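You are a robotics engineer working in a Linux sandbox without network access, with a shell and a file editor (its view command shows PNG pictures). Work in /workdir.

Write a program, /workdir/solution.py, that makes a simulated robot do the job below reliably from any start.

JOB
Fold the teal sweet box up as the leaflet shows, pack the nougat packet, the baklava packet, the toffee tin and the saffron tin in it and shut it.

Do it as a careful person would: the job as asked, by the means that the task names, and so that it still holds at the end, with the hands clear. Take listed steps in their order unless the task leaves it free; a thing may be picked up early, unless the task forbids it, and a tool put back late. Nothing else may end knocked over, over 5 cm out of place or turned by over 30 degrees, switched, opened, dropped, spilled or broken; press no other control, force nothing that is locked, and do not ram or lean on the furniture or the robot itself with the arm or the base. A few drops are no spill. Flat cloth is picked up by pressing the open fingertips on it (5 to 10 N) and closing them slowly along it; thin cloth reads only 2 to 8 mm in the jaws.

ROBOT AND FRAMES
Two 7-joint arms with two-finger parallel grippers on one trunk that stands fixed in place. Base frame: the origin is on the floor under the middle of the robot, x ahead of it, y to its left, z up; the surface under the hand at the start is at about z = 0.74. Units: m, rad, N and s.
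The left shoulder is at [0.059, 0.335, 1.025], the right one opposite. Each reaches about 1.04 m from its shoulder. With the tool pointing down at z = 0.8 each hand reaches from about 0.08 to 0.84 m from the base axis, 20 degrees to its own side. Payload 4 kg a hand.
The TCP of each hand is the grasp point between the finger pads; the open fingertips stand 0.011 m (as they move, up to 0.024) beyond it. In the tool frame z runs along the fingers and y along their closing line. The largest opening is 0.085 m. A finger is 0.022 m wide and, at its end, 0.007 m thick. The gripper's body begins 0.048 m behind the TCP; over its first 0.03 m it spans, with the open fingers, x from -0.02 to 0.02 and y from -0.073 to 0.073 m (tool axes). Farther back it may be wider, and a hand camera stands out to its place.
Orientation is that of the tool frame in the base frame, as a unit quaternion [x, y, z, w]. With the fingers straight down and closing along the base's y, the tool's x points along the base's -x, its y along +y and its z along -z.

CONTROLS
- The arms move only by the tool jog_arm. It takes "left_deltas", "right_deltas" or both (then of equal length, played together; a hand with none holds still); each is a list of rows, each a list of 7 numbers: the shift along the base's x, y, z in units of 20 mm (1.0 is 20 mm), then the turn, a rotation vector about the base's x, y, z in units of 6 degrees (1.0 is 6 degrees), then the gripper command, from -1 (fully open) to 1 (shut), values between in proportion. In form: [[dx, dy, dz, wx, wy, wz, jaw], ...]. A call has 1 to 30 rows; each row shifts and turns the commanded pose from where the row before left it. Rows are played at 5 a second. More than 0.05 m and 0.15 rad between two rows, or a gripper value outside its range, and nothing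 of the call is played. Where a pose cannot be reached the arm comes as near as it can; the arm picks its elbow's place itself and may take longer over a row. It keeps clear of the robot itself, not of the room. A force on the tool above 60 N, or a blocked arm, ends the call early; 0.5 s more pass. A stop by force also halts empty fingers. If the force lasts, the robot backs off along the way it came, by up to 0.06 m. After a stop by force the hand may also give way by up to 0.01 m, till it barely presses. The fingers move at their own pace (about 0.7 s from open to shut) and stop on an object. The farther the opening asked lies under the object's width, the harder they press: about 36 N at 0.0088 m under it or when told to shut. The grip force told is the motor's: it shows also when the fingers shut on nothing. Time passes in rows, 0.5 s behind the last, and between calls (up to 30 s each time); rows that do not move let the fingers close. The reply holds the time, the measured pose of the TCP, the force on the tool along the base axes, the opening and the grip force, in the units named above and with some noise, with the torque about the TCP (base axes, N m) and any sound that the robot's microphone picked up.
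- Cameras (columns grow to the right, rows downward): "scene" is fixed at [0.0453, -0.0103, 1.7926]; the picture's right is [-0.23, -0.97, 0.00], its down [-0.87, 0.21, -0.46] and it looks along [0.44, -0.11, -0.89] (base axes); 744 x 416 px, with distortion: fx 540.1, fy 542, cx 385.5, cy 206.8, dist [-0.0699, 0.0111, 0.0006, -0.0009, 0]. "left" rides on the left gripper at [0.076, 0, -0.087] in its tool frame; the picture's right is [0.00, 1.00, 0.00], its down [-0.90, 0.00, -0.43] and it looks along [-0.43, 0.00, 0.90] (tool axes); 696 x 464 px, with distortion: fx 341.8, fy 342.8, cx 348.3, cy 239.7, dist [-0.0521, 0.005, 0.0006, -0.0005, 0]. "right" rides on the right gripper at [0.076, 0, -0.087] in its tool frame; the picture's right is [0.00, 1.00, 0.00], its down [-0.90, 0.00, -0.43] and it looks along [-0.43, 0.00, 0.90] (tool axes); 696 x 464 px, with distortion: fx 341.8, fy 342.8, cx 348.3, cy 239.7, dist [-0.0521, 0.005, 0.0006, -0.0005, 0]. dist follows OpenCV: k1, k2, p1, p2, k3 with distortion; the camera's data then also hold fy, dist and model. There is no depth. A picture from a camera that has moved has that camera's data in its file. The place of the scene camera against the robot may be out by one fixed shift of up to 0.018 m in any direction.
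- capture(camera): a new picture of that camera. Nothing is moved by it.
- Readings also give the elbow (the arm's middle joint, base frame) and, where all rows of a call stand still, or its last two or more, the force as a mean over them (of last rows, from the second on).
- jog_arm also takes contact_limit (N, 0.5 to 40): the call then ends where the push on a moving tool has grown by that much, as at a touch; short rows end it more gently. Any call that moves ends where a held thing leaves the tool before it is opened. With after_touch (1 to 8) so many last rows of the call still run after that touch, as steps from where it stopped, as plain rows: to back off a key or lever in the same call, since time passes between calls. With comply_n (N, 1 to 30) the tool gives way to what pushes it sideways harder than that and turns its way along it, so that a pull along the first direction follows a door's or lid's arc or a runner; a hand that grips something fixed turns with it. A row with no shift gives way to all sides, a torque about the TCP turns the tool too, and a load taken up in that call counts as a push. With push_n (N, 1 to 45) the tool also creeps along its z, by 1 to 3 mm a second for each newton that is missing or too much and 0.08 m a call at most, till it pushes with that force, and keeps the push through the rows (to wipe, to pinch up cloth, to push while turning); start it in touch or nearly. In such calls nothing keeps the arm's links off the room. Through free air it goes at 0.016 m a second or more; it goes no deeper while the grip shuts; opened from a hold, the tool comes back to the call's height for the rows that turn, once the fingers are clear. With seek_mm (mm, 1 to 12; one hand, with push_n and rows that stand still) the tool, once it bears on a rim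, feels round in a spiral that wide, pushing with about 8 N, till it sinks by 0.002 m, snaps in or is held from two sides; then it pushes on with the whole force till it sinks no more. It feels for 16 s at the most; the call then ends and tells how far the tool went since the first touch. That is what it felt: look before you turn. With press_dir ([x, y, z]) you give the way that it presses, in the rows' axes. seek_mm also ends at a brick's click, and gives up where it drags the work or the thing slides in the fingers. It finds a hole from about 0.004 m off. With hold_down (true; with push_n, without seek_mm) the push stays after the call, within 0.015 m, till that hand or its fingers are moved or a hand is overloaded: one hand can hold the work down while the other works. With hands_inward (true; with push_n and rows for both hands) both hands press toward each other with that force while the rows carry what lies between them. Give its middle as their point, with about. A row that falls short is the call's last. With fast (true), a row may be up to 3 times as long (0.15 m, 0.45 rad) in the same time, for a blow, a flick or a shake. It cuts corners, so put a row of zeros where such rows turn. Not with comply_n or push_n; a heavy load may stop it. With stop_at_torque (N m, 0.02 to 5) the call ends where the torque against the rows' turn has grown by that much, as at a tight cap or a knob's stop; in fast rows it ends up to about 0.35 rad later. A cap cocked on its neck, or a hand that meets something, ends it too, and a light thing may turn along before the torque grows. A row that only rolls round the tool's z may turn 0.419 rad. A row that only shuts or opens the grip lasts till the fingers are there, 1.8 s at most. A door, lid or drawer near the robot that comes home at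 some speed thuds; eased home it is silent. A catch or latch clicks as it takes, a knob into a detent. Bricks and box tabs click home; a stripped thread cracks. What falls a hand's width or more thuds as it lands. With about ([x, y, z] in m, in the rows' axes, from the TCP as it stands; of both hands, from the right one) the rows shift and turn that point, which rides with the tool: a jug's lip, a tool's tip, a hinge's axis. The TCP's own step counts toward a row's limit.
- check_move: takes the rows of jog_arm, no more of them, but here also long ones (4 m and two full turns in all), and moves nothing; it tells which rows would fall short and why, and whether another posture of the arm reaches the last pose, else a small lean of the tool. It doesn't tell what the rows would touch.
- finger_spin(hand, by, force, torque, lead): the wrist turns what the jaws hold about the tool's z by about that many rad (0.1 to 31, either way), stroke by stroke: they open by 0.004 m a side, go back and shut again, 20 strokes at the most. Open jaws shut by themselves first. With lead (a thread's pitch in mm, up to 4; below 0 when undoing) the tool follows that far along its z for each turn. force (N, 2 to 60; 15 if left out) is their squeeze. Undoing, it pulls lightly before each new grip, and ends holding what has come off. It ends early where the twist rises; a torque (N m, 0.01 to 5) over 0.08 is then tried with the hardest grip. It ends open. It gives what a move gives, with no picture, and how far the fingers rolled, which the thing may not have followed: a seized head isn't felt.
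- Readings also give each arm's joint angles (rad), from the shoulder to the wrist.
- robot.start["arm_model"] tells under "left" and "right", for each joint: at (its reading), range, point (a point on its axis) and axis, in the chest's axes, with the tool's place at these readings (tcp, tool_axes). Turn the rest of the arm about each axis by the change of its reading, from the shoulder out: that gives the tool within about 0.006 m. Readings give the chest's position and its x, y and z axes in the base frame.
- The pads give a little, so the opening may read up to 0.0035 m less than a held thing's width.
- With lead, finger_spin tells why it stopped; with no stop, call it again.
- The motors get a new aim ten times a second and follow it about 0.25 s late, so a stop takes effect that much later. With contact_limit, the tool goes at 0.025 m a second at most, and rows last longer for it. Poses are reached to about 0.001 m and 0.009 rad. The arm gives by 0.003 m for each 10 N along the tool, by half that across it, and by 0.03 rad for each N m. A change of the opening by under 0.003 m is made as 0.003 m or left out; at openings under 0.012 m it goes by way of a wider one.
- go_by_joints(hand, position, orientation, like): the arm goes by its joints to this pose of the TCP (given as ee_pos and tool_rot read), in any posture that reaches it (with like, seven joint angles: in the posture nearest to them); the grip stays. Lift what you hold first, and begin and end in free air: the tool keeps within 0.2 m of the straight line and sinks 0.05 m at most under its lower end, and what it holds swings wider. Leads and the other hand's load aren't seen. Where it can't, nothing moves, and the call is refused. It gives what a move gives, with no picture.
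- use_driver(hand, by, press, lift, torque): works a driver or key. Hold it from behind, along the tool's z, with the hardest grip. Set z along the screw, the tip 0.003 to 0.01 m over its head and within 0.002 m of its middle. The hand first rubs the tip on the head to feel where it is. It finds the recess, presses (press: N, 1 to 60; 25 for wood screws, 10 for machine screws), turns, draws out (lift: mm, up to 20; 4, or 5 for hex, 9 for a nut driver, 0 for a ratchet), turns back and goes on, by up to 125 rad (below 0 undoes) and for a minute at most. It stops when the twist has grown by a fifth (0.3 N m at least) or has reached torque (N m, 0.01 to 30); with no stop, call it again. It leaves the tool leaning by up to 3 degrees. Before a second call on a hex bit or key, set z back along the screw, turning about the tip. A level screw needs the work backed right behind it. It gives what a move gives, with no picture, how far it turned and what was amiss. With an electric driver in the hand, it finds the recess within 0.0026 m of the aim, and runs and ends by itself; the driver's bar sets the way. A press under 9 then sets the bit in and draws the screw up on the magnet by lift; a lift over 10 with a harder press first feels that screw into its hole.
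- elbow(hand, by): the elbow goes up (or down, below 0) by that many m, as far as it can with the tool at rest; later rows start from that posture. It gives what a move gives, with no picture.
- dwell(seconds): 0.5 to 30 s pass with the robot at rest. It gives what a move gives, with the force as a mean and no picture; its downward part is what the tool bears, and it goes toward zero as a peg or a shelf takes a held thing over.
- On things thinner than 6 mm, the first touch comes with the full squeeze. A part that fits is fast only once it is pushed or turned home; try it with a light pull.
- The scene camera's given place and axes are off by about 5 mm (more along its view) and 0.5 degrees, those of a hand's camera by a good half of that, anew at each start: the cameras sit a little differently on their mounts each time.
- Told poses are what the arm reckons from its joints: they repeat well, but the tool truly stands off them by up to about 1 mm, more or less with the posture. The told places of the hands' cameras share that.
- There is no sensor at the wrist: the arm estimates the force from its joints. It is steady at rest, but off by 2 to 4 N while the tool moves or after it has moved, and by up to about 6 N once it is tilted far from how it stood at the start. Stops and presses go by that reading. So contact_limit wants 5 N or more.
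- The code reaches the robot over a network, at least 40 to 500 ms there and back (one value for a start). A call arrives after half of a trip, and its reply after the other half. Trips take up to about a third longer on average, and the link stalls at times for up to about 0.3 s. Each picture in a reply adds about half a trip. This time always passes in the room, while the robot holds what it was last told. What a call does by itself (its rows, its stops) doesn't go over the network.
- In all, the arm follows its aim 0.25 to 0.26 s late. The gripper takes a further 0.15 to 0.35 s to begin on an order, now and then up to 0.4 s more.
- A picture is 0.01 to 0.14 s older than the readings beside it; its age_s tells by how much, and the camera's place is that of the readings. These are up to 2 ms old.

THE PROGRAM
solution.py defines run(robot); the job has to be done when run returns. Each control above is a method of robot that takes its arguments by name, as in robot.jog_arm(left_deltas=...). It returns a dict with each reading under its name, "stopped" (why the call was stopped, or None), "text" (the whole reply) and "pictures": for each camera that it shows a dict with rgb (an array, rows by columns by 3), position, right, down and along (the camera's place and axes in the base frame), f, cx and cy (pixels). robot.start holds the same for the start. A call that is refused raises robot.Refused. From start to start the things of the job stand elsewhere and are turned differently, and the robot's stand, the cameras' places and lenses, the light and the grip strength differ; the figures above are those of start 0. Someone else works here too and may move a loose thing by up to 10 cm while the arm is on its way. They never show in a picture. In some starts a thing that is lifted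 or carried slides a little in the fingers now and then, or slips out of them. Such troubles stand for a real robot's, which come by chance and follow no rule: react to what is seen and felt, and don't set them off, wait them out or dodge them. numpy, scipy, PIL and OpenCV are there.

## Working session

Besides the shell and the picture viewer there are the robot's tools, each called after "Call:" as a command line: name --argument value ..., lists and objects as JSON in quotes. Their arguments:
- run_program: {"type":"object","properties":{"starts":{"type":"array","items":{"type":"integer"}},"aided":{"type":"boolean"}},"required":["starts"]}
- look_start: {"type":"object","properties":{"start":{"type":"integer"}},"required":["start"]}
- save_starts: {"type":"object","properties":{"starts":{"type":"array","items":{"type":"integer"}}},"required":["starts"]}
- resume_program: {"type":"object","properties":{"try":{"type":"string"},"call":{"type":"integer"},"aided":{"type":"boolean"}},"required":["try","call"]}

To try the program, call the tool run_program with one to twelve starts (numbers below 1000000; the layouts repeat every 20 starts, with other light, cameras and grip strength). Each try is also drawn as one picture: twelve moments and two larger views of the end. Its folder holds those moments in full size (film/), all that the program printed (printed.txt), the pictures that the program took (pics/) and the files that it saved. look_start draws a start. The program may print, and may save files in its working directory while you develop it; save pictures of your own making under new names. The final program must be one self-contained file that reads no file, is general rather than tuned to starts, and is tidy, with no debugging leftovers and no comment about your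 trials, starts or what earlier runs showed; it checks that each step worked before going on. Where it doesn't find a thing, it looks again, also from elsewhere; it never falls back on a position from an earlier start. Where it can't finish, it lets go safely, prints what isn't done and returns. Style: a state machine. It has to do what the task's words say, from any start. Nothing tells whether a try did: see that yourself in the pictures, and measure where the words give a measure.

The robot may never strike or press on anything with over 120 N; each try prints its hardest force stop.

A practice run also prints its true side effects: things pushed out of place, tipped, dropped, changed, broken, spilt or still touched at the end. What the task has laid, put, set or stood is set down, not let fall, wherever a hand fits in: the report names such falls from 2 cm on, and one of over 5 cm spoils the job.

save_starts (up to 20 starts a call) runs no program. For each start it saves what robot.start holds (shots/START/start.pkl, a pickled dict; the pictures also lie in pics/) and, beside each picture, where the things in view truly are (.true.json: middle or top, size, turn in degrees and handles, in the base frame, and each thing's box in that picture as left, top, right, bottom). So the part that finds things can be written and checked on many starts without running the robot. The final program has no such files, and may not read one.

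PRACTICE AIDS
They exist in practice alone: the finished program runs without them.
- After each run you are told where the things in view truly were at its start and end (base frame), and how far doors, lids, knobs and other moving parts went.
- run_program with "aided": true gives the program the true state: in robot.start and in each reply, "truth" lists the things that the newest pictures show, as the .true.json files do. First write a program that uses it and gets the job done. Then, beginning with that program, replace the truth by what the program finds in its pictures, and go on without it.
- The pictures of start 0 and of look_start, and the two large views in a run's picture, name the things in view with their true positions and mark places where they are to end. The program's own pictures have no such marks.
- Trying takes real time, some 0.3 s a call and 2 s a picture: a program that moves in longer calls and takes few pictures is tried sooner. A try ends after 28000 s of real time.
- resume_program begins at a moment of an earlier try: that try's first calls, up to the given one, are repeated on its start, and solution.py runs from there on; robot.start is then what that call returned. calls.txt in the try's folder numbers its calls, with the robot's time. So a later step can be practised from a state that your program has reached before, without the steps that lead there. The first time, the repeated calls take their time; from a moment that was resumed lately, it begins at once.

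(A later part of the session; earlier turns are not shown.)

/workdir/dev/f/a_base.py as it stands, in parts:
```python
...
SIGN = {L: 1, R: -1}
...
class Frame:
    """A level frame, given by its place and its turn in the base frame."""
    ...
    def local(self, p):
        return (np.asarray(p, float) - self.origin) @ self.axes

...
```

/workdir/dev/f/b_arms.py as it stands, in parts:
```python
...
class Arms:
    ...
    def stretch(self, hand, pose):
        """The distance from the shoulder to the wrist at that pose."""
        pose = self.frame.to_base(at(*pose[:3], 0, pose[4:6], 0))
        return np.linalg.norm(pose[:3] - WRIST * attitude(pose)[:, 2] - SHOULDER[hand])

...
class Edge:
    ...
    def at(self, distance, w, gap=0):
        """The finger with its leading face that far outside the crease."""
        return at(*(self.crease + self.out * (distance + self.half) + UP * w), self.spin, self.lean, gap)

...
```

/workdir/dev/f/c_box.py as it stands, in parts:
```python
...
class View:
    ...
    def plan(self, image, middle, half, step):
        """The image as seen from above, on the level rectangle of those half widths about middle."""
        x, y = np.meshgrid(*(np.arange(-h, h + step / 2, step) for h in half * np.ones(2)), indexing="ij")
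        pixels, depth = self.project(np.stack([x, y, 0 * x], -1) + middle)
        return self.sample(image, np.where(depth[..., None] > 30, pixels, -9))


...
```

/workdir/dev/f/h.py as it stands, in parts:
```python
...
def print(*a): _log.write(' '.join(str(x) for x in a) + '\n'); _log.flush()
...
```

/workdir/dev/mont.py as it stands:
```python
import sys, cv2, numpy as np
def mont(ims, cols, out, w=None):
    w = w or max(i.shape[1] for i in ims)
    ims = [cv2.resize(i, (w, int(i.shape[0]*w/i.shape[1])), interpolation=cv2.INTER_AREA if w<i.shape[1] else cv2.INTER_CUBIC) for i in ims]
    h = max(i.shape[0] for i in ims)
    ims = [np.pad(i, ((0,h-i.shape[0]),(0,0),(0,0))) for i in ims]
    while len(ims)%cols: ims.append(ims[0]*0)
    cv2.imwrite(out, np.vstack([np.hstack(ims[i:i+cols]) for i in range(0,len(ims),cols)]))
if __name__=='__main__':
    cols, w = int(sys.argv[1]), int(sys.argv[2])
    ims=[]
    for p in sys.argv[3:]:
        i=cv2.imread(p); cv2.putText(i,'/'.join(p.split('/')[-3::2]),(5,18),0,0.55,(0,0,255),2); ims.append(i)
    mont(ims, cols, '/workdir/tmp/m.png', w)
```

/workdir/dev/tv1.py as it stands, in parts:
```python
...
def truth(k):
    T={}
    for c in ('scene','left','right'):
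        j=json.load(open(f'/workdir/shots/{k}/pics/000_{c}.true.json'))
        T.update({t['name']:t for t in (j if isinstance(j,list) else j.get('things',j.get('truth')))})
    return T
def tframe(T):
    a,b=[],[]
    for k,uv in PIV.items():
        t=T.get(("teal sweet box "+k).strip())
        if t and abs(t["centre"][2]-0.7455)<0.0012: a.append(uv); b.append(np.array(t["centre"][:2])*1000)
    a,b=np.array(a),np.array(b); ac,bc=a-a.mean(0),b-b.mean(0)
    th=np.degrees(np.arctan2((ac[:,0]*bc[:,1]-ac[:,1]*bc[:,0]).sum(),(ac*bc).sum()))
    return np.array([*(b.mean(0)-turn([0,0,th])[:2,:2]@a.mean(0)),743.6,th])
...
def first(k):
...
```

```bash
cd /workdir/dev; grep -n "== pack" -A200 /workdir/runs/035_start49/log.txt | cut -c1-170 | head -150
```

```text
142:== pack call 182 t274
143- 183 t278 travel l -1,230,150 d-1,0,0 F-1,-1,0 bw=30
144-  LOOK 186 ok=True q[327, 453] cpu0.34 at 494,191,744,2 err -1.6,-0.1,0.4,0.2 
145-  FIND 186 nou True *e0,0,1 f0.56 m0.26 e107,-536,41 f0.10 m0.05 true -50,289,10 y-38.0 t0
146- 187 t284 travel l -51,288,99 d0,-1,-1 F0,0,0 g70.8/0 
147- 188 t285 pick_up l -51,290,101 d0,1,1 F0,0,0 g70.8/0 
148-  FIND 189 nou True *e0,0,0 f0.72 m0.30 true -50,289,10 y-38.0 t0
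149- 190 t287 pick_up l -51,289,45 d-1,0,0 F0,0,1 g70.8/0 
150-  FIND 191 nou True *e-1,0,0 f0.71 m0.28 true -50,289,10 y-38.0 t0
151- 192 t290 pick_up l -51,290,1 d0,0,0 F0,0,1 g40.7/9 
152- 193 t291 pick_up l -51,289,30 d0,0,0 F1,0,-1 g40.7/9 
153- 194 t296 travel l 36,-37,68 d1,0,0 F-1,0,1 g40.7/8 
154-  LOOK 196 ok=True q[218, 308] cpu0.27 at 496,191,744,2 err -0.1,-0.3,0.4,-0.1 
155- 197 t298 set_down l 35,-37,18 d0,0,0 F0,0,-1 g40.7/9 
156- 198 t300 set_down l 35,-37,3 d0,0,0 F-2,0,0 g41.1/8 
157- 199 t302 set_down l 35,-37,3 d0,0,0 F0,0,0 g49.5/0 
158- 200 t304 set_down l 35,-37,109 d0,0,-1 F0,0,0 g49.5/0 
159-  FIND 202 nou True *e1,0,1 f0.62 m0.15 true 35,-37,13 y92.0 t0
160:== pack call 202 t304
161- 203 t307 travel l 0,229,149 d0,-1,-1 F0,0,-1 
162-  LOOK 206 ok=True q[320, 456] cpu0.34 at 495,191,744,2 err -1.4,-0.5,0.4,0.1 
163-  FIND 206 tof True *e1,0,0 f0.35 m0.95 true 124,286,9 y85.0 t0
164- 207 t311 travel l 125,285,98 d0,0,0 F-1,0,0 g80.1/0 
165- 208 t312 pick_up l 125,286,98 d0,0,0 F0,0,0 g80.1/0 
166-  FIND 209 tof True *e0,0,0 f0.55 m0.09 true 124,286,9 y85.0 t0
167- 210 t314 pick_up l 125,286,45 d1,1,2 F-1,-1,0 g80.1/0 
168-  FIND 211 tof True *e0,0,0 f0.61 m0.23 true 124,286,9 y85.0 t0
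169- 212 t318 pick_up l 124,286,0 d0,0,1 F-1,0,1 g51.7/18 
170- 213 t319 pick_up l 124,286,31 d0,0,1 F0,1,-1 g51.7/18 
171- 214 t322 travel l 37,41,68 d0,0,1 F0,-2,0 g51.7/19 
172-  LOOK 216 ok=True q[249, 358] cpu0.27 at 496,191,744,2 err -0.4,0.3,0.4,-0.1 fl:52/44
173- 217 t324 set_down l 37,42,16 d0,1,0 F-1,0,1 g51.7/18 
174- 218 t325 set_down l 37,42,3 d0,1,1 F-1,0,4 g51.7/19 
175- 219 t327 set_down l 37,41,2 d0,0,0 F-1,-1,-1 g59.6/0 
176- 220 t329 set_down l 37,41,109 d0,0,-1 F0,-1,0 g59.6/0 
177-  FIND 222 tof True *e0,0,0 f0.44 m0.37 true 38,41,12 y84.0 t0
178:== pack call 222 t329
179- 223 t332 travel l 0,230,149 d0,0,-1 F0,-1,-1 
180-  LOOK 226 ok=True q[324, 457] cpu0.33 at 494,190,744,2 err -1.5,-0.8,0.4,0.1 
181-  FIND 226 bak True e-8,-8,-1 f0.17 m0.11 e-150,-19,53 f0.16 m0.07 *e-82,215,56 f0.25 m0.04 true -120,-432,10 y-143.0 t0
182- 227 t336 travel r -194,-215,100 d-1,0,0 F1,2,0 g74.8/0 
183- 228 t337 pick_up r -193,-214,100 d0,0,0 F1,2,0 g74.8/0 
184-  FIND 229 bak False true -120,-432,10 y-143.0 t0
185-Setback in packing the sweets: the baklava packet isn't where it was seen
186- 230 t340 back_off l 2,231,201 d0,0,1 F0,0,-1 r -192,-214,191 d1,0,1 F2,0,1 g74.8/0 
187-  LOOK 233 ok=True q[220, 285] cpu0.33 at 496,191,744,2 err -0.3,-0.5,0.4,0.1 
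188:== pack call 233 t340
189-  LOOK 236 ok=True q[238, 295] cpu0.35 at 496,191,744,2 err 0.0,-0.5,0.4,0.1 
190-  FIND 236 bak False e-12,-10,3 f0.18 m0.11 e-174,963,55 f0.19 m0.06 true -121,-432,10 y-143.0 t0
191- 237 t346 travel l -40,330,251 d0,0,1 F0,-1,0 r -39,-439,250 d1,1,0 F1,2,0 
192-  LOOK 240 ok=True q[331, 457] cpu0.33 at 496,190,744,2 err -0.3,-0.7,0.4,0.0 
193-  FIND 240 bak True *e-1,-3,0 f0.28 m0.93 e-150,-18,53 f0.19 m0.09 true -120,-432,10 y-143.0 t0
194- 241 t350 travel r -120,-436,99 d0,0,0 F2,1,1 g74.4/0 
195- 242 t351 pick_up r -120,-436,99 d0,0,0 F1,2,0 g74.4/0 
196-  FIND 243 bak True *e-1,-3,0 f0.47 m0.82 true -120,-432,10 y-143.0 t0
197- 244 t353 pick_up r -121,-435,44 d0,0,0 F3,1,0 g74.4/0 
198-  FIND 245 bak True *e-1,-3,0 f0.42 m0.82 e-27,-21,-5 f0.49 m0.09 true -120,-432,10 y-143.0 t0
199- 246 t356 pick_up r -120,-435,-1 d0,0,0 F1,1,2 g45.5/10 
200- 247 t357 pick_up r -120,-435,30 d0,0,0 F1,2,-1 g45.5/9 
201- 248 t363 travel r -35,-36,68 d0,0,0 F1,2,0 g45.5/10 
202-  LOOK 250 ok=True q[137, 179] cpu0.26 at 496,190,744,2 err 0.3,-0.9,0.4,0.0 
203- 251 t365 set_down r -35,-36,17 d0,0,0 F1,2,-2 g45.5/10 
204- 252 t366 set_down r -35,-36,3 d0,0,0 F0,2,1 g45.5/10 
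205- 253 t368 set_down r -35,-36,3 d0,0,0 F0,2,0 g53.9/0 
206- 254 t370 set_down r -35,-36,111 d0,0,1 F0,1,1 g53.9/0 
207-  FIND 256 bak True *e-1,-1,0 f0.56 m0.75 true -35,-37,13 y92.0 t0
208:== pack call 256 t370
209- 257 t374 travel r 0,-370,200 d0,0,0 F0,2,2 
210-  LOOK 260 ok=True q[237, 351] cpu0.34 at 496,190,744,2 err -0.3,-0.5,0.4,-0.2 
211-  FIND 260 saf False true 72,-529,5 y-106.0 t0
212- 261 t378 travel l -39,331,250 d1,1,0 F-1,-1,1 r -40,-440,249 d0,0,-1 F2,1,2 
213-  LOOK 264 ok=True q[316, 458] cpu0.33 at 496,190,744,2 err -0.1,-0.9,0.4,0.1 
214-  FIND 264 saf True *e0,-1,0 f0.54 m0.52 true 70,-529,5 y-106.0 t0
215- 265 t383 travel r 70,-530,99 d1,0,0 F1,1,0 g80.3/0 
216- 266 t384 pick_up r 70,-530,99 d1,0,0 F1,1,0 g80.3/0 
217-  FIND 267 saf True *e-1,-4,0 f0.35 m0.70 true 70,-529,5 y-106.0 t0
218- 268 t386 pick_up r 68,-533,43 d0,0,-1 F1,1,0 g80.3/0 
219-  FIND 269 saf True *e-1,-5,0 f0.37 m0.71 true 70,-529,5 y-106.0 t0
220- 270 t389 pick_up r 69,-533,-2 d0,0,0 F1,1,1 g51.7/19 
221- 271 t390 pick_up r 68,-533,30 d0,0,0 F0,2,1 g51.7/19 
222- 272 t396 travel r -38,39,67 d-1,0,0 F1,1,1 g51.7/19 
223-  LOOK 274 ok=True q[147, 193] cpu0.23 at 496,190,744,2 err 0.2,-0.7,0.4,-0.2 fl:51/44
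224- 275 t398 set_down r -38,39,17 d-1,0,0 F0,0,1 g51.7/19 
225- 276 t400 set_down r -37,40,5 d0,1,3 F0,0,4 g51.7/18 
226- 277 t402 set_down r -37,40,5 d0,1,3 F1,0,0 g59.6/0 
227- 278 t404 set_down r -38,39,109 d-1,0,-1 F1,1,1 g59.6/0 
228-  FIND 280 saf True *e0,-1,0 f0.45 m0.38 true -38,44,12 y-106.0 t0
229-== shut call 280 t404
230- 281 t410 travel l 0,139,85 d0,-1,1 F1,-1,1 r -1,-327,158 d-1,0,0 F2,1,0 
231-  LOOK 284 ok=True q[337, 487] cpu0.24 at 496,191,744,2 err -0.4,0.3,0.4,-0.1 bw:23/30 l:9/-0
232- 285 t412 shut l 0,105,13 d0,0,-1 F1,0,1 r 0,-287,99 d0,0,0 F1,1,0 
233- 286 t416 shut r 0,28,99 d0,0,1 F2,1,2 l=68 nw=88 Fw=88
234- 287 t419 shut l 0,99,100 d0,0,-1 F1,0,2 
235- 288 t421 shut r 0,-104,40 d0,0,0 F1,-1,0 bw=90
236- 289 t424 shut l 0,90,57 d0,4,0 F-1,7,5 r 0,-105,40 d0,-5,-1 F-1,-8,1 bw=88 fl=32
237- 290 t426 shut l 0,108,54 d0,0,-1 F-1,1,0 r 1,-103,40 d1,1,0 F1,0,2 bw=90 fl=36
238- 291 t428 shut l -1,55,87 d-1,0,-1 F0,-1,0 l=78 fl=40
239- 292 t430 shut l 1,57,55 d1,-1,4 F-1,-1,10 l=91 fl=-3
240- 293 t432 shut l 1,170,188 d1,0,-2 F1,-1,0 r 0,-220,191 d0,0,1 F2,1,-1 bw=48 l=49 fl=18 nw=86 Fw=86
241-  LOOK 297 ok=True q[274, 400] cpu0.28 at 496,192,744,2 err -0.9,0.2,0.4,0.0 bw:47/48 l:49/49 fl:65/18
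242-Setback in shutting the lid: the lid didn't stay shut
243- 298 t438 back_off l 1,172,199 d0,0,-1 F0,-1,0 r 0,-224,200 d1,0,1 F2,1,0 
244-  LOOK 301 ok=True q[278, 402] cpu0.31 at 496,192,744,2 err -1.0,0.2,0.4,0.1 bw:47/48 l:49/49 fl:65/18
245-== shut call 301 t438
246- 302 t441 travel l 1,140,83 d1,0,-1 F0,0,1 r 0,-205,239 d0,0,1 F1,2,2 
247-  LOOK 305 ok=True q[288, 430] cpu0.32 at 496,193,744,2 err -0.6,0.8,0.4,0.1 fl:65/18
248- 306 t444 shut l -1,105,15 d-1,0,1 F0,0,-1 r 0,-166,177 d0,0,-1 F3,1,2 
249-   STOP stopped in row 10 (right hand): the force on the tool passed its limit at 87 N (the readings are from after th
250- 307 t447 shut r 10,2,181 d0,0,0 F2,-3,5 bw=65 l=60 nw=88 Fw=88
251-Setback in shutting the lid: stopped in row 10 (right hand): the force on the tool passed its limit at 87 N (the readings are from after the stop); the commanded pose
252- 308 t450 back_off l 0,155,94 d0,-1,0 F1,0,1 r 9,-7,194 d0,0,-4 F3,0,1 nw=86 Fw=86
253-  LOOK 311 ok=True q[155, 230] cpu0.34 at 504,203,744,6 err -0.2,0.4,0.4,-0.4 bw:68/64 l:54/59 fl:59/19
254-== shut call 311 t450
255- 312 t453 travel l 0,139,83 d0,-1,-1 F0,0,0 r 0,-206,234 d0,0,-4 F1,1,1 bw=51 l=51
256-  LOOK 315 ok=True q[295, 427] cpu0.29 at 504,203,744,6 err -0.4,0.2,0.4,-0.2 fl:59/19
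257- 316 t456 shut l 0,105,15 d0,0,1 F0,-1,0 r 0,-165,177 d0,0,0 F1,1,0 
258-   STOP stopped in row 10 (right hand): the force on the tool passed its limit at 84 N (the readings are from after th
259- 317 t459 shut r 12,1,180 d0,0,0 F3,-2,5 bw=65 l=61 nbe=97
260-Setback in shutting the lid: stopped in row 10 (right hand): the force on the tool passed its limit at 84 N (the readings are from after the stop); the commanded pose
261- 318 t462 back_off l 1,157,93 d0,-1,0 F0,0,0 r 10,-8,194 d-1,0,-4 F3,1,0 bw=63 nbe=90
262-  LOOK 321 ok=True q[190, 238] cpu0.40 at 511,216,744,10 err -0.6,0.8,0.4,-0.4 bw:67/63 l:55/60 fl:58/19
263-== shut call 321 t462
264- 322 t466 travel l 0,138,84 d0,-2,0 F1,0,1 r 0,-206,234 d0,0,-3 F1,1,1 bw=51 l=51
265-  LOOK 325 ok=True q[315, 442] cpu0.32 at 512,216,744,10 err -0.5,1.2,0.4,-0.2 fl:58/19
266- 326 t469 shut l 0,105,14 d0,0,0 F-1,0,1 r -1,-165,178 d-1,0,1 F1,1,2 
267-   STOP stopped in row 10 (right hand): the force on the tool passed its limit at 69 N (the readings are from after th
268- 327 t471 shut r 10,0,180 d0,0,0 F-1,-3,4 bw=65 l=60 nbe=98
269-Setback in shutting the lid: stopped in row 10 (right hand): the force on the tool passed its limit at 69 N (the readings are from after the stop); the commanded pose
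270- 328 t474 back_off l 1,154,92 d0,-2,-1 F0,0,0 r 9,-9,195 d0,0,-3 F2,2,-1 bw=63 nbe=90
271-  LOOK 331 ok=True q[197, 251] cpu0.36 at 518,228,744,13 err -0.7,0.1,0.4,-0.5 bw:66/63 l:56/60 fl:53/19
272-== shut call 331 t474
273- 332 t478 travel l 0,138,83 d0,-2,-1 F0,-1,0 r 0,-205,234 d0,0,-3 F3,0,1 bw=51 l=51
274-  LOOK 335 ok=True q[307, 435] cpu0.34 at 519,228,744,14 err -0.5,0.1,0.4,-0.4 fl:53/19
275- 336 t481 shut l 0,105,14 d0,0,0 F0,0,1 r 0,-166,178 d0,0,0 F1,0,1 
276-   STOP stopped in row 10 (right hand): the force on the tool passed its limit at 93 N (the readings are from after th
277- 337 t484 shut r 14,-1,177 d0,0,0 F1,-1,3 bw=65 l=60 nbe=99
278-Setback in shutting the lid: stopped in row 10 (right hand): the force on the tool passed its limit at 93 N (the readings are from after the stop); the commanded pose
279- 338 t486 back_off l 1,158,94 d-1,-1,0 F0,0,0 r 13,-11,196 d0,0,-2 F1,1,2 bw=62 nbe=90
280-  LOOK 341 ok=True q[174, 240] cpu0.38 at 526,245,744,18 err -1.0,0.4,0.4,-0.8 bw:72/62 l:46/60 fl:59/19
281-Not done: shutting the lid
```

```bash
cd /workdir/dev; cat e18.py | head -60; grep -n "def tuck\|def close_lid\|def shut" -A45 st.py | head -150
```

```text
def run(robot):
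    A = Arms(robot)
    k = layout(A)
    true_frame(A)
    hold = Hold(A, R, 40, -12, 24)
    A.move(left=[at(-100, 170, 170, 180, (0, 0), 0)], right=[hold.above(110) + shift(v=-60)], fast=True)
    A.take(robot.elbow(hand=R, by=0.3)); A.take(robot.elbow(hand=L, by=0.3))
    A.cap("scene")
    A.move(left=[at(-160, 18, 80)], right=[hold.above(12), hold.above(0)])
    try:
        e = fold_side(A, -1, hold)
        old, hold = hold, Hold(A, R, -40, -12, 24)
        far = reachable(A, L, at(150, 30, 85, 180, (-5, 0)))
        A.move(left=[e.at(-3, 45), e.at(16, 85) + shift(v=50), at(0, 90, 95), far], right=[old.above(0), old.above(14), hold.above(14), hold.above(0)])
        true_frame(A)
        e = fold_side(A, 1, hold)
        true_frame(A)
        A.move(left=[e.at(-3, 45), e.at(16, 85), reachable(A, L, at(120, 125, 90, 180, (0, 8)))], right=[hold.against()])
        fold_ear(A, L, 1, 1, 180)
        fold_ear(A, L, -1, 1, 180)
        old, hold = hold, Hold(A, R, -10, 8, 24)
        A.move(right=[old.above(0), old.above(12), hold.above(12), hold.above(0)], left=[at(-30, 180, 85)])
        A.cap("scene")
        true_frame(A)
        front_first(A, -10, hold)
        true_frame(A)
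        front_roll(A, 35)
        true_frame(A)
        lock(A, 35)
        true_frame(A)
        hold = back_ears(A)
        A.cap("scene")
        hold = wings(A, hold)
        A.cap("scene"); true_frame(A); A.take(robot.elbow(hand=L, by=0.3))
        raise_lid(A, hold)
        pack_all(A, hold)
        A.cap("scene"); true_frame(A)
        close_lid(A, (102, 108, 114)[k % 3])
    except Short: print("gave up")
254:def close_lid(A, bend=104):
255-    stop = reachable(A, L, at(0, 105, 14, 270, (0, 28), 0))
256-    start = wedge_pose(A, 34) + shift(v=-14)
257-    A.move(left=[stop + shift(0, 35, 70), STILL, stop + shift(v=10), stop], right=[start + shift(0, -40, 60), STILL, start])
258-    A.go(R, *[wedge_pose(A, a) for a in (34, 46, 60)], *[lid_pose(A, a, 140, l) for a, l in ((75, 28), (90, 22), (110, 20), (130, 22), (145, 25), (158, 25))], STILL); A.show("158")
259-    A.go(L, stop + shift(v=14), stop + shift(0, 50, 60), at(v=150, w=130), on_flap(A, 68, 47) + shift(w=22), STILL, on_flap(A, 68, 56), STILL); A.cap(L); A.show("handed")
260-    brace = reachable(A, R, at(0, -93.3 - 11 * cosd(15), 43 - 11 * sind(15), -270, (0, -15), 0))
261-    A.go(R, lid_pose(A, 158, 125, 25) + shift(w=25), brace + shift(0, -20, 55), brace + shift(v=-10), STILL, brace, STILL); A.cap(R); A.show("braced")
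262-    def both(l, lf, n): return loaded(A, L, on_flap(A, l, lf), np.array([0, n, 0])), loaded(A, R, brace, np.array([0, -n, 0]))
263-    for step in ((70, 68, 3), (72, 82, 5), (73, 92, 6.5), (73.5, bend, 8), (76.5, bend, 8), (79.5, bend - 3, 8)):
264-        l, r = both(*step)
265-        A.move(left=[l, STILL], right=[r]); A.show(f"tuck {step}")
266-    A.cap(L)
267-    A.move(left=[on_flap(A, 80, 92), on_flap(A, 80, 92) + shift(v=14), STILL], right=[brace], step=10); A.show("released")
268-    top = lambda a: reachable(A, L, at(0, -91.8 + 160 * -cosd(a) + 11 * cosd(15), 50.9 + 160 * sind(a) + 11 * sind(15), 270, (0, 15), 0))
269-    A.go(L, at(v=115, w=112), top(170) + shift(w=25), STILL); A.show("above")
270-    for a in (171, 174, 177, 180):
271-        A.go(L, top(a) - shift(v=21), STILL); A.show(f"{a}")
272-    A.go(L, loaded(A, L, top(181) - shift(v=21), 6 * UP), STILL); A.show("home")
273-    A.move(left=[at(w=70), at(0, 150, 200)], right=[brace + shift(v=-15), at(0, -200, 200)]); A.cap("scene"); A.show("off")
274-    A.take(A.robot.dwell(seconds=10)); A.show("later")
```

```bash
cd /workdir/dev; for s in 40 43 45 46 53; do echo "## $s"; grep "== pack" -A400 /workdir/runs/035_start$s/log.txt | grep "FIND\|STOP\|Setback\|NOTE" | cut -c1-130 | head -24; done
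```

```text
## 40
  FIND 177 nou True *e2,1,0 f0.62 m0.20 e-38,-527,87 f0.05 m0.07 e52,-403,-1 f0.14 m0.04 true 84,306,10 y-2.0 t0
  FIND 180 nou True *e0,0,0 f0.61 m0.28 true 84,306,10 y-2.0 t0
  FIND 182 nou True *e0,1,0 f0.68 m0.25 true 84,306,10 y-2.0 t0
  FIND 193 nou True *e2,1,-1 f0.64 m0.12 true 35,-37,13 y89.0 t0
  FIND 197 tof False true -94,391,5 y15.0 t0
  FIND 201 tof True *e2,0,0 f0.31 m0.93 true -95,392,5 y15.0 t0
  FIND 204 tof True *e0,4,0 f0.44 m0.37 true -95,392,5 y15.0 t0
  FIND 206 tof True *e0,4,0 f0.48 m0.29 true -95,392,5 y15.0 t0
   STOP stopped in row 8 (left hand): the held thing left the tool; the commanded pose is now the measured one
Setback in packing the sweets: stopped in row 8 (left hand): the held thing left the tool; the commanded pose is now the measured 
  FIND 216 tof True *e1,1,0 f0.46 m0.94 true -64,311,9 y7.0 t0
  FIND 219 tof True *e1,0,0 f0.50 m0.24 true -64,311,9 y7.0 t0
  FIND 221 tof True *e1,0,0 f0.53 m0.35 true -64,311,9 y7.0 t0
  FIND 232 tof False e-8,-3,0 f-0.01 m0.06 true 37,42,12 y8.0 t0
Setback in packing the sweets: the toffee tin isn't seen in the box
  FIND 240 tof True *e5,0,0 f0.45 m0.48 true 37,42,12 y8.0 t0
  FIND 243 tof False e-4,-2,0 f0.08 m0.10 true 37,42,12 y8.0 t0
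Setback in packing the sweets: the toffee tin isn't seen in the box
  FIND 251 tof False e5,0,0 f0.45 m0.48 true 37,42,12 y8.0 t0
  FIND 255 tof False e1,-2,0 f0.32 m0.46 true 36,43,12 y8.0 t0
  FIND 259 tof False e6,0,0 f0.40 m0.50 true 37,43,12 y8.0 t0
  FIND 263 tof False e1,-2,0 f0.29 m0.48 true 36,43,12 y8.0 t0
Setback in packing the sweets: the toffee tin isn't seen
  FIND 270 tof True *e1,-2,0 f0.30 m0.47 true 36,43,12 y8.0 t0
## 43
  FIND 178 nou True *e5,7,0 f0.23 m0.14 e-111,-499,-46 f0.06 m0.06 e-11,-490,-73 f0.06 m0.06 true 64,367,8 y55.0 t3
  FIND 181 nou True *e0,0,0 f0.57 m0.17 true 64,367,8 y55.0 t3
  FIND 183 nou True *e0,0,0 f0.57 m0.19 true 64,367,8 y55.0 t3
  FIND 194 nou False e48,-27,80 f0.16 m0.05 true 36,-37,13 y90.0 t0
Setback in packing the sweets: the nougat packet isn't seen in the box
  FIND 202 nou True *e3,2,-3 f0.34 m0.07 e-76,-159,10 f0.12 m0.06 e-121,106,-45 f0.12 m0.05 true 35,-38,13 y90.0 t0
  FIND 205 nou True e43,-40,-5 f0.12 m0.04 *e-1,0,0 f0.56 m0.04 true 35,-38,13 y90.0 t0
  FIND 209 tof True *e0,1,0 f0.44 m0.71 true -35,234,9 y12.0 t0
  FIND 212 tof True *e-1,1,0 f0.55 m0.13 true -35,234,9 y12.0 t0
  FIND 214 tof True *e-1,1,0 f0.58 m0.32 true -35,234,9 y12.0 t0
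  FIND 225 tof True *e0,0,0 f0.37 m0.23 true 38,42,12 y11.0 t0
  FIND 229 bak True *e3,1,0 f0.36 m0.94 e-91,221,-35 f0.30 m0.05 true -105,-436,10 y-55.0 t0
  FIND 232 bak True *e2,-4,0 f0.50 m0.80 true -105,-436,10 y-55.0 t0
  FIND 234 bak True *e1,-3,0 f0.54 m0.80 e-17,23,4 f0.37 m0.07 true -105,-436,10 y-55.0 t0
   STOP stopped in row 1 (right hand): the force on the tool changed by as much as was asked; the commanded pose now l
  FIND 245 bak True *e1,-1,0 f0.51 m0.47 true -36,-32,13 y-90.0 t0
  FIND 249 saf True *e1,-2,0 f0.37 m0.50 true 96,-441,9 y102.0 t0
  FIND 252 saf True *e1,0,0 f0.38 m0.70 true 96,-441,9 y102.0 t0
  FIND 254 saf True *e-1,0,0 f0.35 m0.70 true 96,-441,9 y102.0 t0
  FIND 265 saf False e-13,-10,0 f0.12 m0.22 true -38,37,12 y102.0 t0
Setback in packing the sweets: the saffron tin isn't seen in the box
  FIND 273 saf False e-20,16,0 f0.09 m0.17 true -37,38,12 y102.0 t0
  FIND 277 saf False e1,2,0 f0.19 m0.18 true -38,38,12 y102.0 t0
  FIND 281 saf False e-15,-13,0 f0.04 m0.13 true -38,38,12 y102.0 t0
## 45
  FIND 177 nou False true -65,409,6 y36.0 t0
  FIND 181 nou True *e-1,0,-1 f0.36 m0.24 e282,-646,-37 f0.18 m0.06 true -67,411,6 y36.0 t0
  FIND 184 nou True *e0,2,-1 f0.58 m0.27 true -67,411,6 y36.0 t0
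  FIND 186 nou True *e-9,-5,-1 f0.43 m0.28 true -67,411,6 y36.0 t0
  FIND 197 nou True *e-1,0,1 f0.62 m0.08 true 36,-38,13 y87.0 t0
  FIND 201 tof True *e-1,0,0 f0.48 m0.92 true 67,304,9 y42.0 t0
  FIND 204 tof True *e-1,0,0 f0.52 m0.14 true 67,304,9 y42.0 t0
  FIND 206 tof True *e-1,0,0 f0.57 m0.30 true 67,304,9 y42.0 t0
  FIND 217 tof True *e-2,1,0 f0.43 m0.26 true 38,41,12 y42.0 t0
  FIND 221 bak True *e-1,1,-1 f0.51 m0.94 e-200,849,72 f0.15 m0.04 true -9,-509,6 y9.0 t0
  FIND 224 bak True *e3,0,-1 f0.45 m0.90 true -9,-509,6 y9.0 t0
  FIND 226 bak True *e2,0,-1 f0.42 m0.86 true -9,-509,6 y9.0 t0
  FIND 237 bak True *e-1,1,0 f0.60 m0.64 e-11,32,33 f0.17 m0.04 true -35,-33,13 y-93.0 t0
  FIND 241 saf True *e-2,2,0 f0.55 m0.22 true 34,-412,9 y-64.0 t0
  FIND 244 saf True *e0,5,0 f0.40 m0.72 true 34,-412,9 y-64.0 t0
  FIND 246 saf True *e-3,3,0 f0.43 m0.72 true 34,-412,9 y-64.0 t0
   NOTE heard: thud
   STOP stopped in row 7 (right hand): the held thing left the tool; the commanded pose is now the measured one
Setback in packing the sweets: stopped in row 7 (right hand): the held thing left the tool; the commanded pose is now the measured
  FIND 256 saf True *e-2,2,0 f0.43 m0.41 true 34,-414,9 y-59.0 t0
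  FIND 259 saf True *e-2,5,0 f0.39 m0.72 true 34,-414,9 y-59.0 t0
  FIND 261 saf True *e-2,3,0 f0.47 m0.73 true 34,-414,9 y-59.0 t0
   NOTE right hand out of reach, approached as far as the arm can: row 15 (row 15: joint 4 at its end (1 is at the shoulder); shor
Setback in packing the sweets: a pose is out of reach
## 46
  FIND 176 nou True *e10,-19,70 f0.23 m0.09 e81,-474,-50 f0.09 m0.09 e-51,-512,37 f0.07 m0.07 true -18,383,6 y88.0 t0
  FIND 179 nou True *e0,-1,0 f0.50 m0.20 true -18,383,6 y88.0 t0
  FIND 182 nou True *e0,3,0 f0.52 m0.04 true -18,383,6 y88.0 t0
  FIND 184 nou True *e0,5,0 f0.48 m0.05 true -18,383,6 y88.0 t0
   STOP stopped in row 1 (left hand): the force on the tool changed by as much as was asked; the commanded pose now li
  FIND 195 nou False true 36,-41,13 y89.0 t0
Setback in packing the sweets: the nougat packet isn't seen in the box
  FIND 203 nou True e-124,31,1 f0.17 m0.07 *e54,0,-1 f0.23 m0.04 true 36,-43,13 y89.0 t0
  FIND 206 nou True *e-3,-1,1 f0.59 m0.06 true 36,-43,13 y89.0 t0
  FIND 209 nou True *e-1,5,1 f0.43 m0.08 true 36,-43,13 y89.0 t0
  FIND 211 nou True *e-1,0,1 f0.66 m0.18 true 36,-43,13 y89.0 t0
  FIND 222 nou False true 35,-43,13 y89.0 t0
Setback in packing the sweets: the nougat packet isn't seen in the box
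  FIND 230 nou False e-119,11,13 f0.06 m0.04 true 35,-44,13 y89.0 t0
  FIND 234 nou True *e-275,509,1 f0.33 m0.07 e54,-12,-3 f0.23 m0.05 true 35,-43,13 y89.0 t0
  FIND 237 nou False true 35,-43,13 y89.0 t0
Setback in packing the sweets: the nougat packet isn't where it was seen
  FIND 244 nou False e53,-8,-6 f0.25 m0.04 true 36,-45,13 y89.0 t0
  FIND 248 nou False e-276,509,1 f0.32 m0.07 e53,-11,-2 f0.21 m0.05 true 35,-44,13 y89.0 t0
  FIND 252 nou True *e-278,168,1 f0.23 m0.06 e53,-8,-3 f0.25 m0.05 true 36,-44,13 y89.0 t0
  FIND 255 nou False e-289,236,1 f0.23 m0.06 true 36,-44,13 y89.0 t0
Setback in packing the sweets: the nougat packet isn't where it was seen
  FIND 263 nou False e52,-8,1 f0.26 m0.06 true 36,-45,13 y89.0 t0
  FIND 267 nou False e-277,515,1 f0.30 m0.07 e55,-8,-2 f0.25 m0.05 true 35,-44,13 y89.0 t0
## 53
  FIND 176 nou True *e2,1,0 f0.53 m0.10 e174,-399,-45 f0.08 m0.06 true -116,270,9 y27.0 t0
  FIND 179 nou True *e0,-1,0 f0.68 m0.20 e-98,102,63 f0.28 m0.04 true -116,270,9 y27.0 t0
  FIND 181 nou True *e-1,-2,0 f0.68 m0.19 true -116,270,9 y27.0 t0
   STOP stopped in row 1 (left hand): the force on the tool changed by as much as was asked; the commanded pose now li
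  FIND 192 nou True *e0,1,0 f0.62 m0.07 true 35,-35,12 y90.0 t0
  FIND 196 tof True *e1,0,0 f0.48 m0.78 true 45,301,8 y101.0 t0
  FIND 199 tof True *e1,0,0 f0.52 m0.11 true 45,301,8 y101.0 t0
  FIND 201 tof True *e1,-1,0 f0.58 m0.25 true 45,301,8 y101.0 t0
  FIND 212 tof True *e0,0,0 f0.43 m0.29 true 38,42,11 y101.0 t0
  FIND 216 bak True *e-2,2,1 f0.50 m0.41 true -143,-382,9 y56.0 t0
  FIND 219 bak True *e-1,0,1 f0.52 m0.78 true -143,-382,9 y56.0 t0
  FIND 221 bak True *e-1,0,1 f0.53 m0.66 e-9,-32,36 f0.28 m0.09 true -143,-382,9 y56.0 t0
  FIND 232 bak True *e0,1,0 f0.57 m0.70 e-6,31,16 f0.25 m0.05 true -35,-35,12 y90.0 t0
  FIND 236 saf True *e0,-1,0 f0.27 m0.64 true -30,-427,8 y15.0 t0
  FIND 239 saf True *e0,2,0 f0.40 m0.70 true -30,-427,8 y15.0 t0
  FIND 241 saf True *e1,1,0 f0.40 m0.69 true -30,-427,8 y15.0 t0
   NOTE heard: thud
   STOP stopped in row 6 (right hand): the held thing left the tool; the commanded pose is now the measured one
Setback in packing the sweets: stopped in row 6 (right hand): the held thing left the tool; the commanded pose is now the measured
  FIND 251 saf False e-2,1,0 f0.16 m0.61 true -62,-420,8 y3.0 t0
  FIND 255 saf False e0,-1,0 f0.19 m0.57 true -61,-420,8 y3.0 t0
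  FIND 259 saf True *e0,-1,0 f0.34 m0.44 true -62,-420,8 y3.0 t0
  FIND 262 saf True *e0,1,0 f0.34 m0.68 true -62,-420,8 y3.0 t0
  FIND 264 saf True *e0,1,0 f0.38 m0.71 true -62,-420,8 y3.0 t0
```

```bash
cd /workdir/dev; python3 rp.py 3 520 035_start49:189,209,211,245,269,222,196,264,256
```

```text
(no output)
```

View /workdir/tmp/m.png

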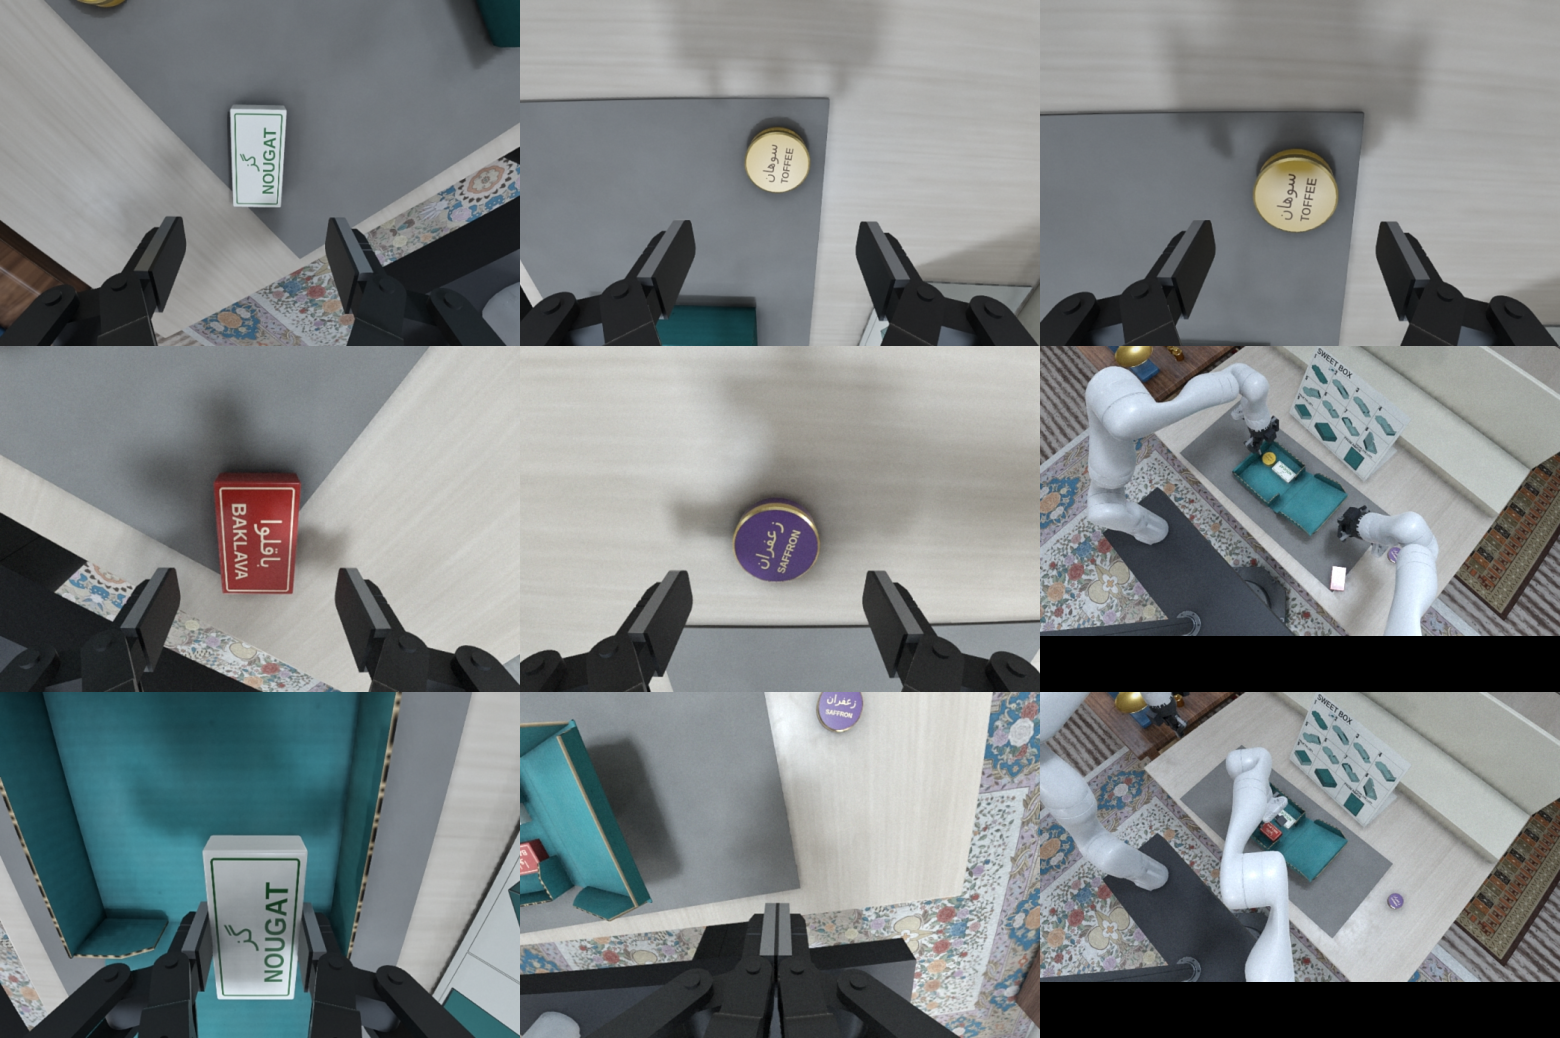

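```bash
cd /workdir/dev; cat > /tmp/q.py <<'E'
from tv1 import *
exec(open('f/b_arms.py').read())
np.set_printoptions(precision=0,suppress=True,linewidth=200)
T=truth(0); print([ (n,t.get('size')) for n,t in T.items() if not n.startswith('teal')])
class A(Arms):
    def __init__(s,f): s.frame=f
for k in range(20):
    T=truth(k); tf=tframe(T); f=Frame(*tf); a=A(f); out=[]
    for hand,slot in ((R,(-35,-36)),(R,(-37,39)),(L,(35,-37)),(L,(37,41))):
        for w in (5,65):
            p=at(*slot,w,0,(0,0))
            while a.stretch(hand,p)>715: p[5]+=SIGN[hand]
            out.append(int(abs(p[5])))
    lf=[(n,f.local(np.array(t['centre'])*1000)[:2]) for n,t in T.items() if 'leaf' in n]
    print(k,tf[:2],out,*[l[1] for l in lf],*[f.local(np.array(T[n]['centre'])*1000)[:2] for n in ('nougat packet','toffee tin','baklava packet','saffron tin') if n in T])
E
cp /tmp/q.py q.py; python3 q.py; ls /workdir/runs/035_start45 /workdir/shots | head -50
```

```text
[('nougat packet', [0.085, 0.042, 0.02]), ('baklava packet', [0.075, 0.046, 0.02]), ('toffee tin', [0.052, 0.052, 0.019]), ('saffron tin', [0.052, 0.052, 0.019])]
0 [493. -27.] [0, 0, 0, 0, 0, 0, 0, 0] [ 86. 306.] [-93. 389.] [-117. -466.] [ 132. -406.]
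1 [609. -49.] [0, 0, 0, 0, 3, 5, 0, 0] [ 46. 350.] [-170.  222.] [ -48. -415.] [ 130. -357.]
2 [506.  46.] [0, 0, 0, 0, 0, 0, 0, 0] [119. 343.] [-125.  284.] [-134. -395.] [ 127. -423.]
3 [461.  33.] [0, 0, 0, 0, 0, 0, 0, 0] [ 66. 368.] [-33. 235.] [-102. -436.] [ 100. -440.]
4 [447.  43.] [0, 0, 0, 0, 0, 0, 0, 0] [-67. 348.] [ 54. 350.] [  46. -478.] [ -44. -405.]
5 [649. 129.] [0, 0, 10, 12, 0, 0, 0, 0] [-63. 413.] [ 69. 305.] [ -16. -507.] [  28. -410.]
6 [462. 139.] [0, 0, 0, 0, 0, 0, 0, 0] [-20. 384.] [-160.  206.] [ 139. -365.] [-159. -400.]
7 [656.  44.] [0, 0, 0, 0, 0, 3, 0, 0] [-96. 346.] [ 65. 237.] [-166. -429.] [ -81. -435.]
8 [565. -34.] [0, 0, 0, 0, 0, 0, 0, 0] [-105.  406.] [112. 297.] [ 115. -459.] [  11. -462.]
9 [493. 194.] [0, 0, 0, 0, 0, 0, 0, 0] [-47. 287.] [128. 281.] [-124. -435.] [  66. -533.]
10 [586.  65.] [0, 0, 0, 0, 0, 0, 0, 0] [137. 228.] [-54. 344.] [-135. -414.] [ 134. -372.]
11 [561.  18.] [0, 0, 0, 0, 0, 0, 0, 0] [-174.  218.] [ 65. 342.] [-159. -364.] [  25. -472.]
12 [604. -18.] [0, 0, 0, 0, 0, 0, 0, 0] [ 68. 259.] [ 77. 347.] [-155. -443.] [ 129. -383.]
13 [633. 126.] [0, 0, 6, 8, 0, 0, 0, 0] [-111.  272.] [ 50. 303.] [-139. -379.] [ -26. -426.]
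14 [601.  47.] [0, 0, 0, 0, 0, 0, 0, 0] [-116.  349.] [-99. 236.] [  23. -443.] [ 108. -427.]
15 [534.  99.] [0, 0, 0, 0, 0, 0, 0, 0] [-124.  264.] [ 24. 437.] [ -38. -465.] [ 129. -419.]
16 [589.   2.] [0, 0, 0, 0, 0, 0, 0, 0] [-103.  305.] [ -2. 263.] [-123. -436.] [  25. -464.]
17 [498.  -3.] [0, 0, 0, 0, 0, 0, 0, 0] [ 53. 366.] [-76. 307.] [ 123. -424.] [ -83. -464.]
18 [506. 130.] [0, 0, 0, 0, 0, 0, 0, 0] [-23. 345.] [-88. 239.] [-164. -435.] [ 107. -514.]
19 [559. -14.] [0, 0, 0, 0, 0, 0, 0, 0] [-147.  208.] [-114.  340.] [  90. -481.] [ -86. -518.]
/workdir/runs/035_start45:
calls.txt
film
film.png
log.txt
looks.pkl
pics
printed.txt
solution.py

/workdir/shots:
0
1
10
11
12
13
14
15
16
17
18
19
2
3
4
5
6
7
8
9
```

```bash
cd /workdir/dev; cat > q.py <<'E'
from tv1 import *
from mont import mont
ims=[]
for k in (4,3,6,9,0,7,11,19):
    box,views,q,ts=first(k); v=views[0]; f=box.frame
    im=v.plan(v.rgb,f.origin+(0,-80,0),(330,640),2).astype(np.uint8)[::-1,::-1,::-1].copy()
    for u in (-145,-200,215): y=int((330-u)/2); cv2.line(im,(0,y),(640,y),(0,0,255),1)
    cv2.putText(im,str(k),(5,25),0,1,(0,255,255),2); ims.append(im)
mont(ims,2,'/workdir/tmp/m.png',700)
E
python3 q.py
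```

```text
(no output)
```

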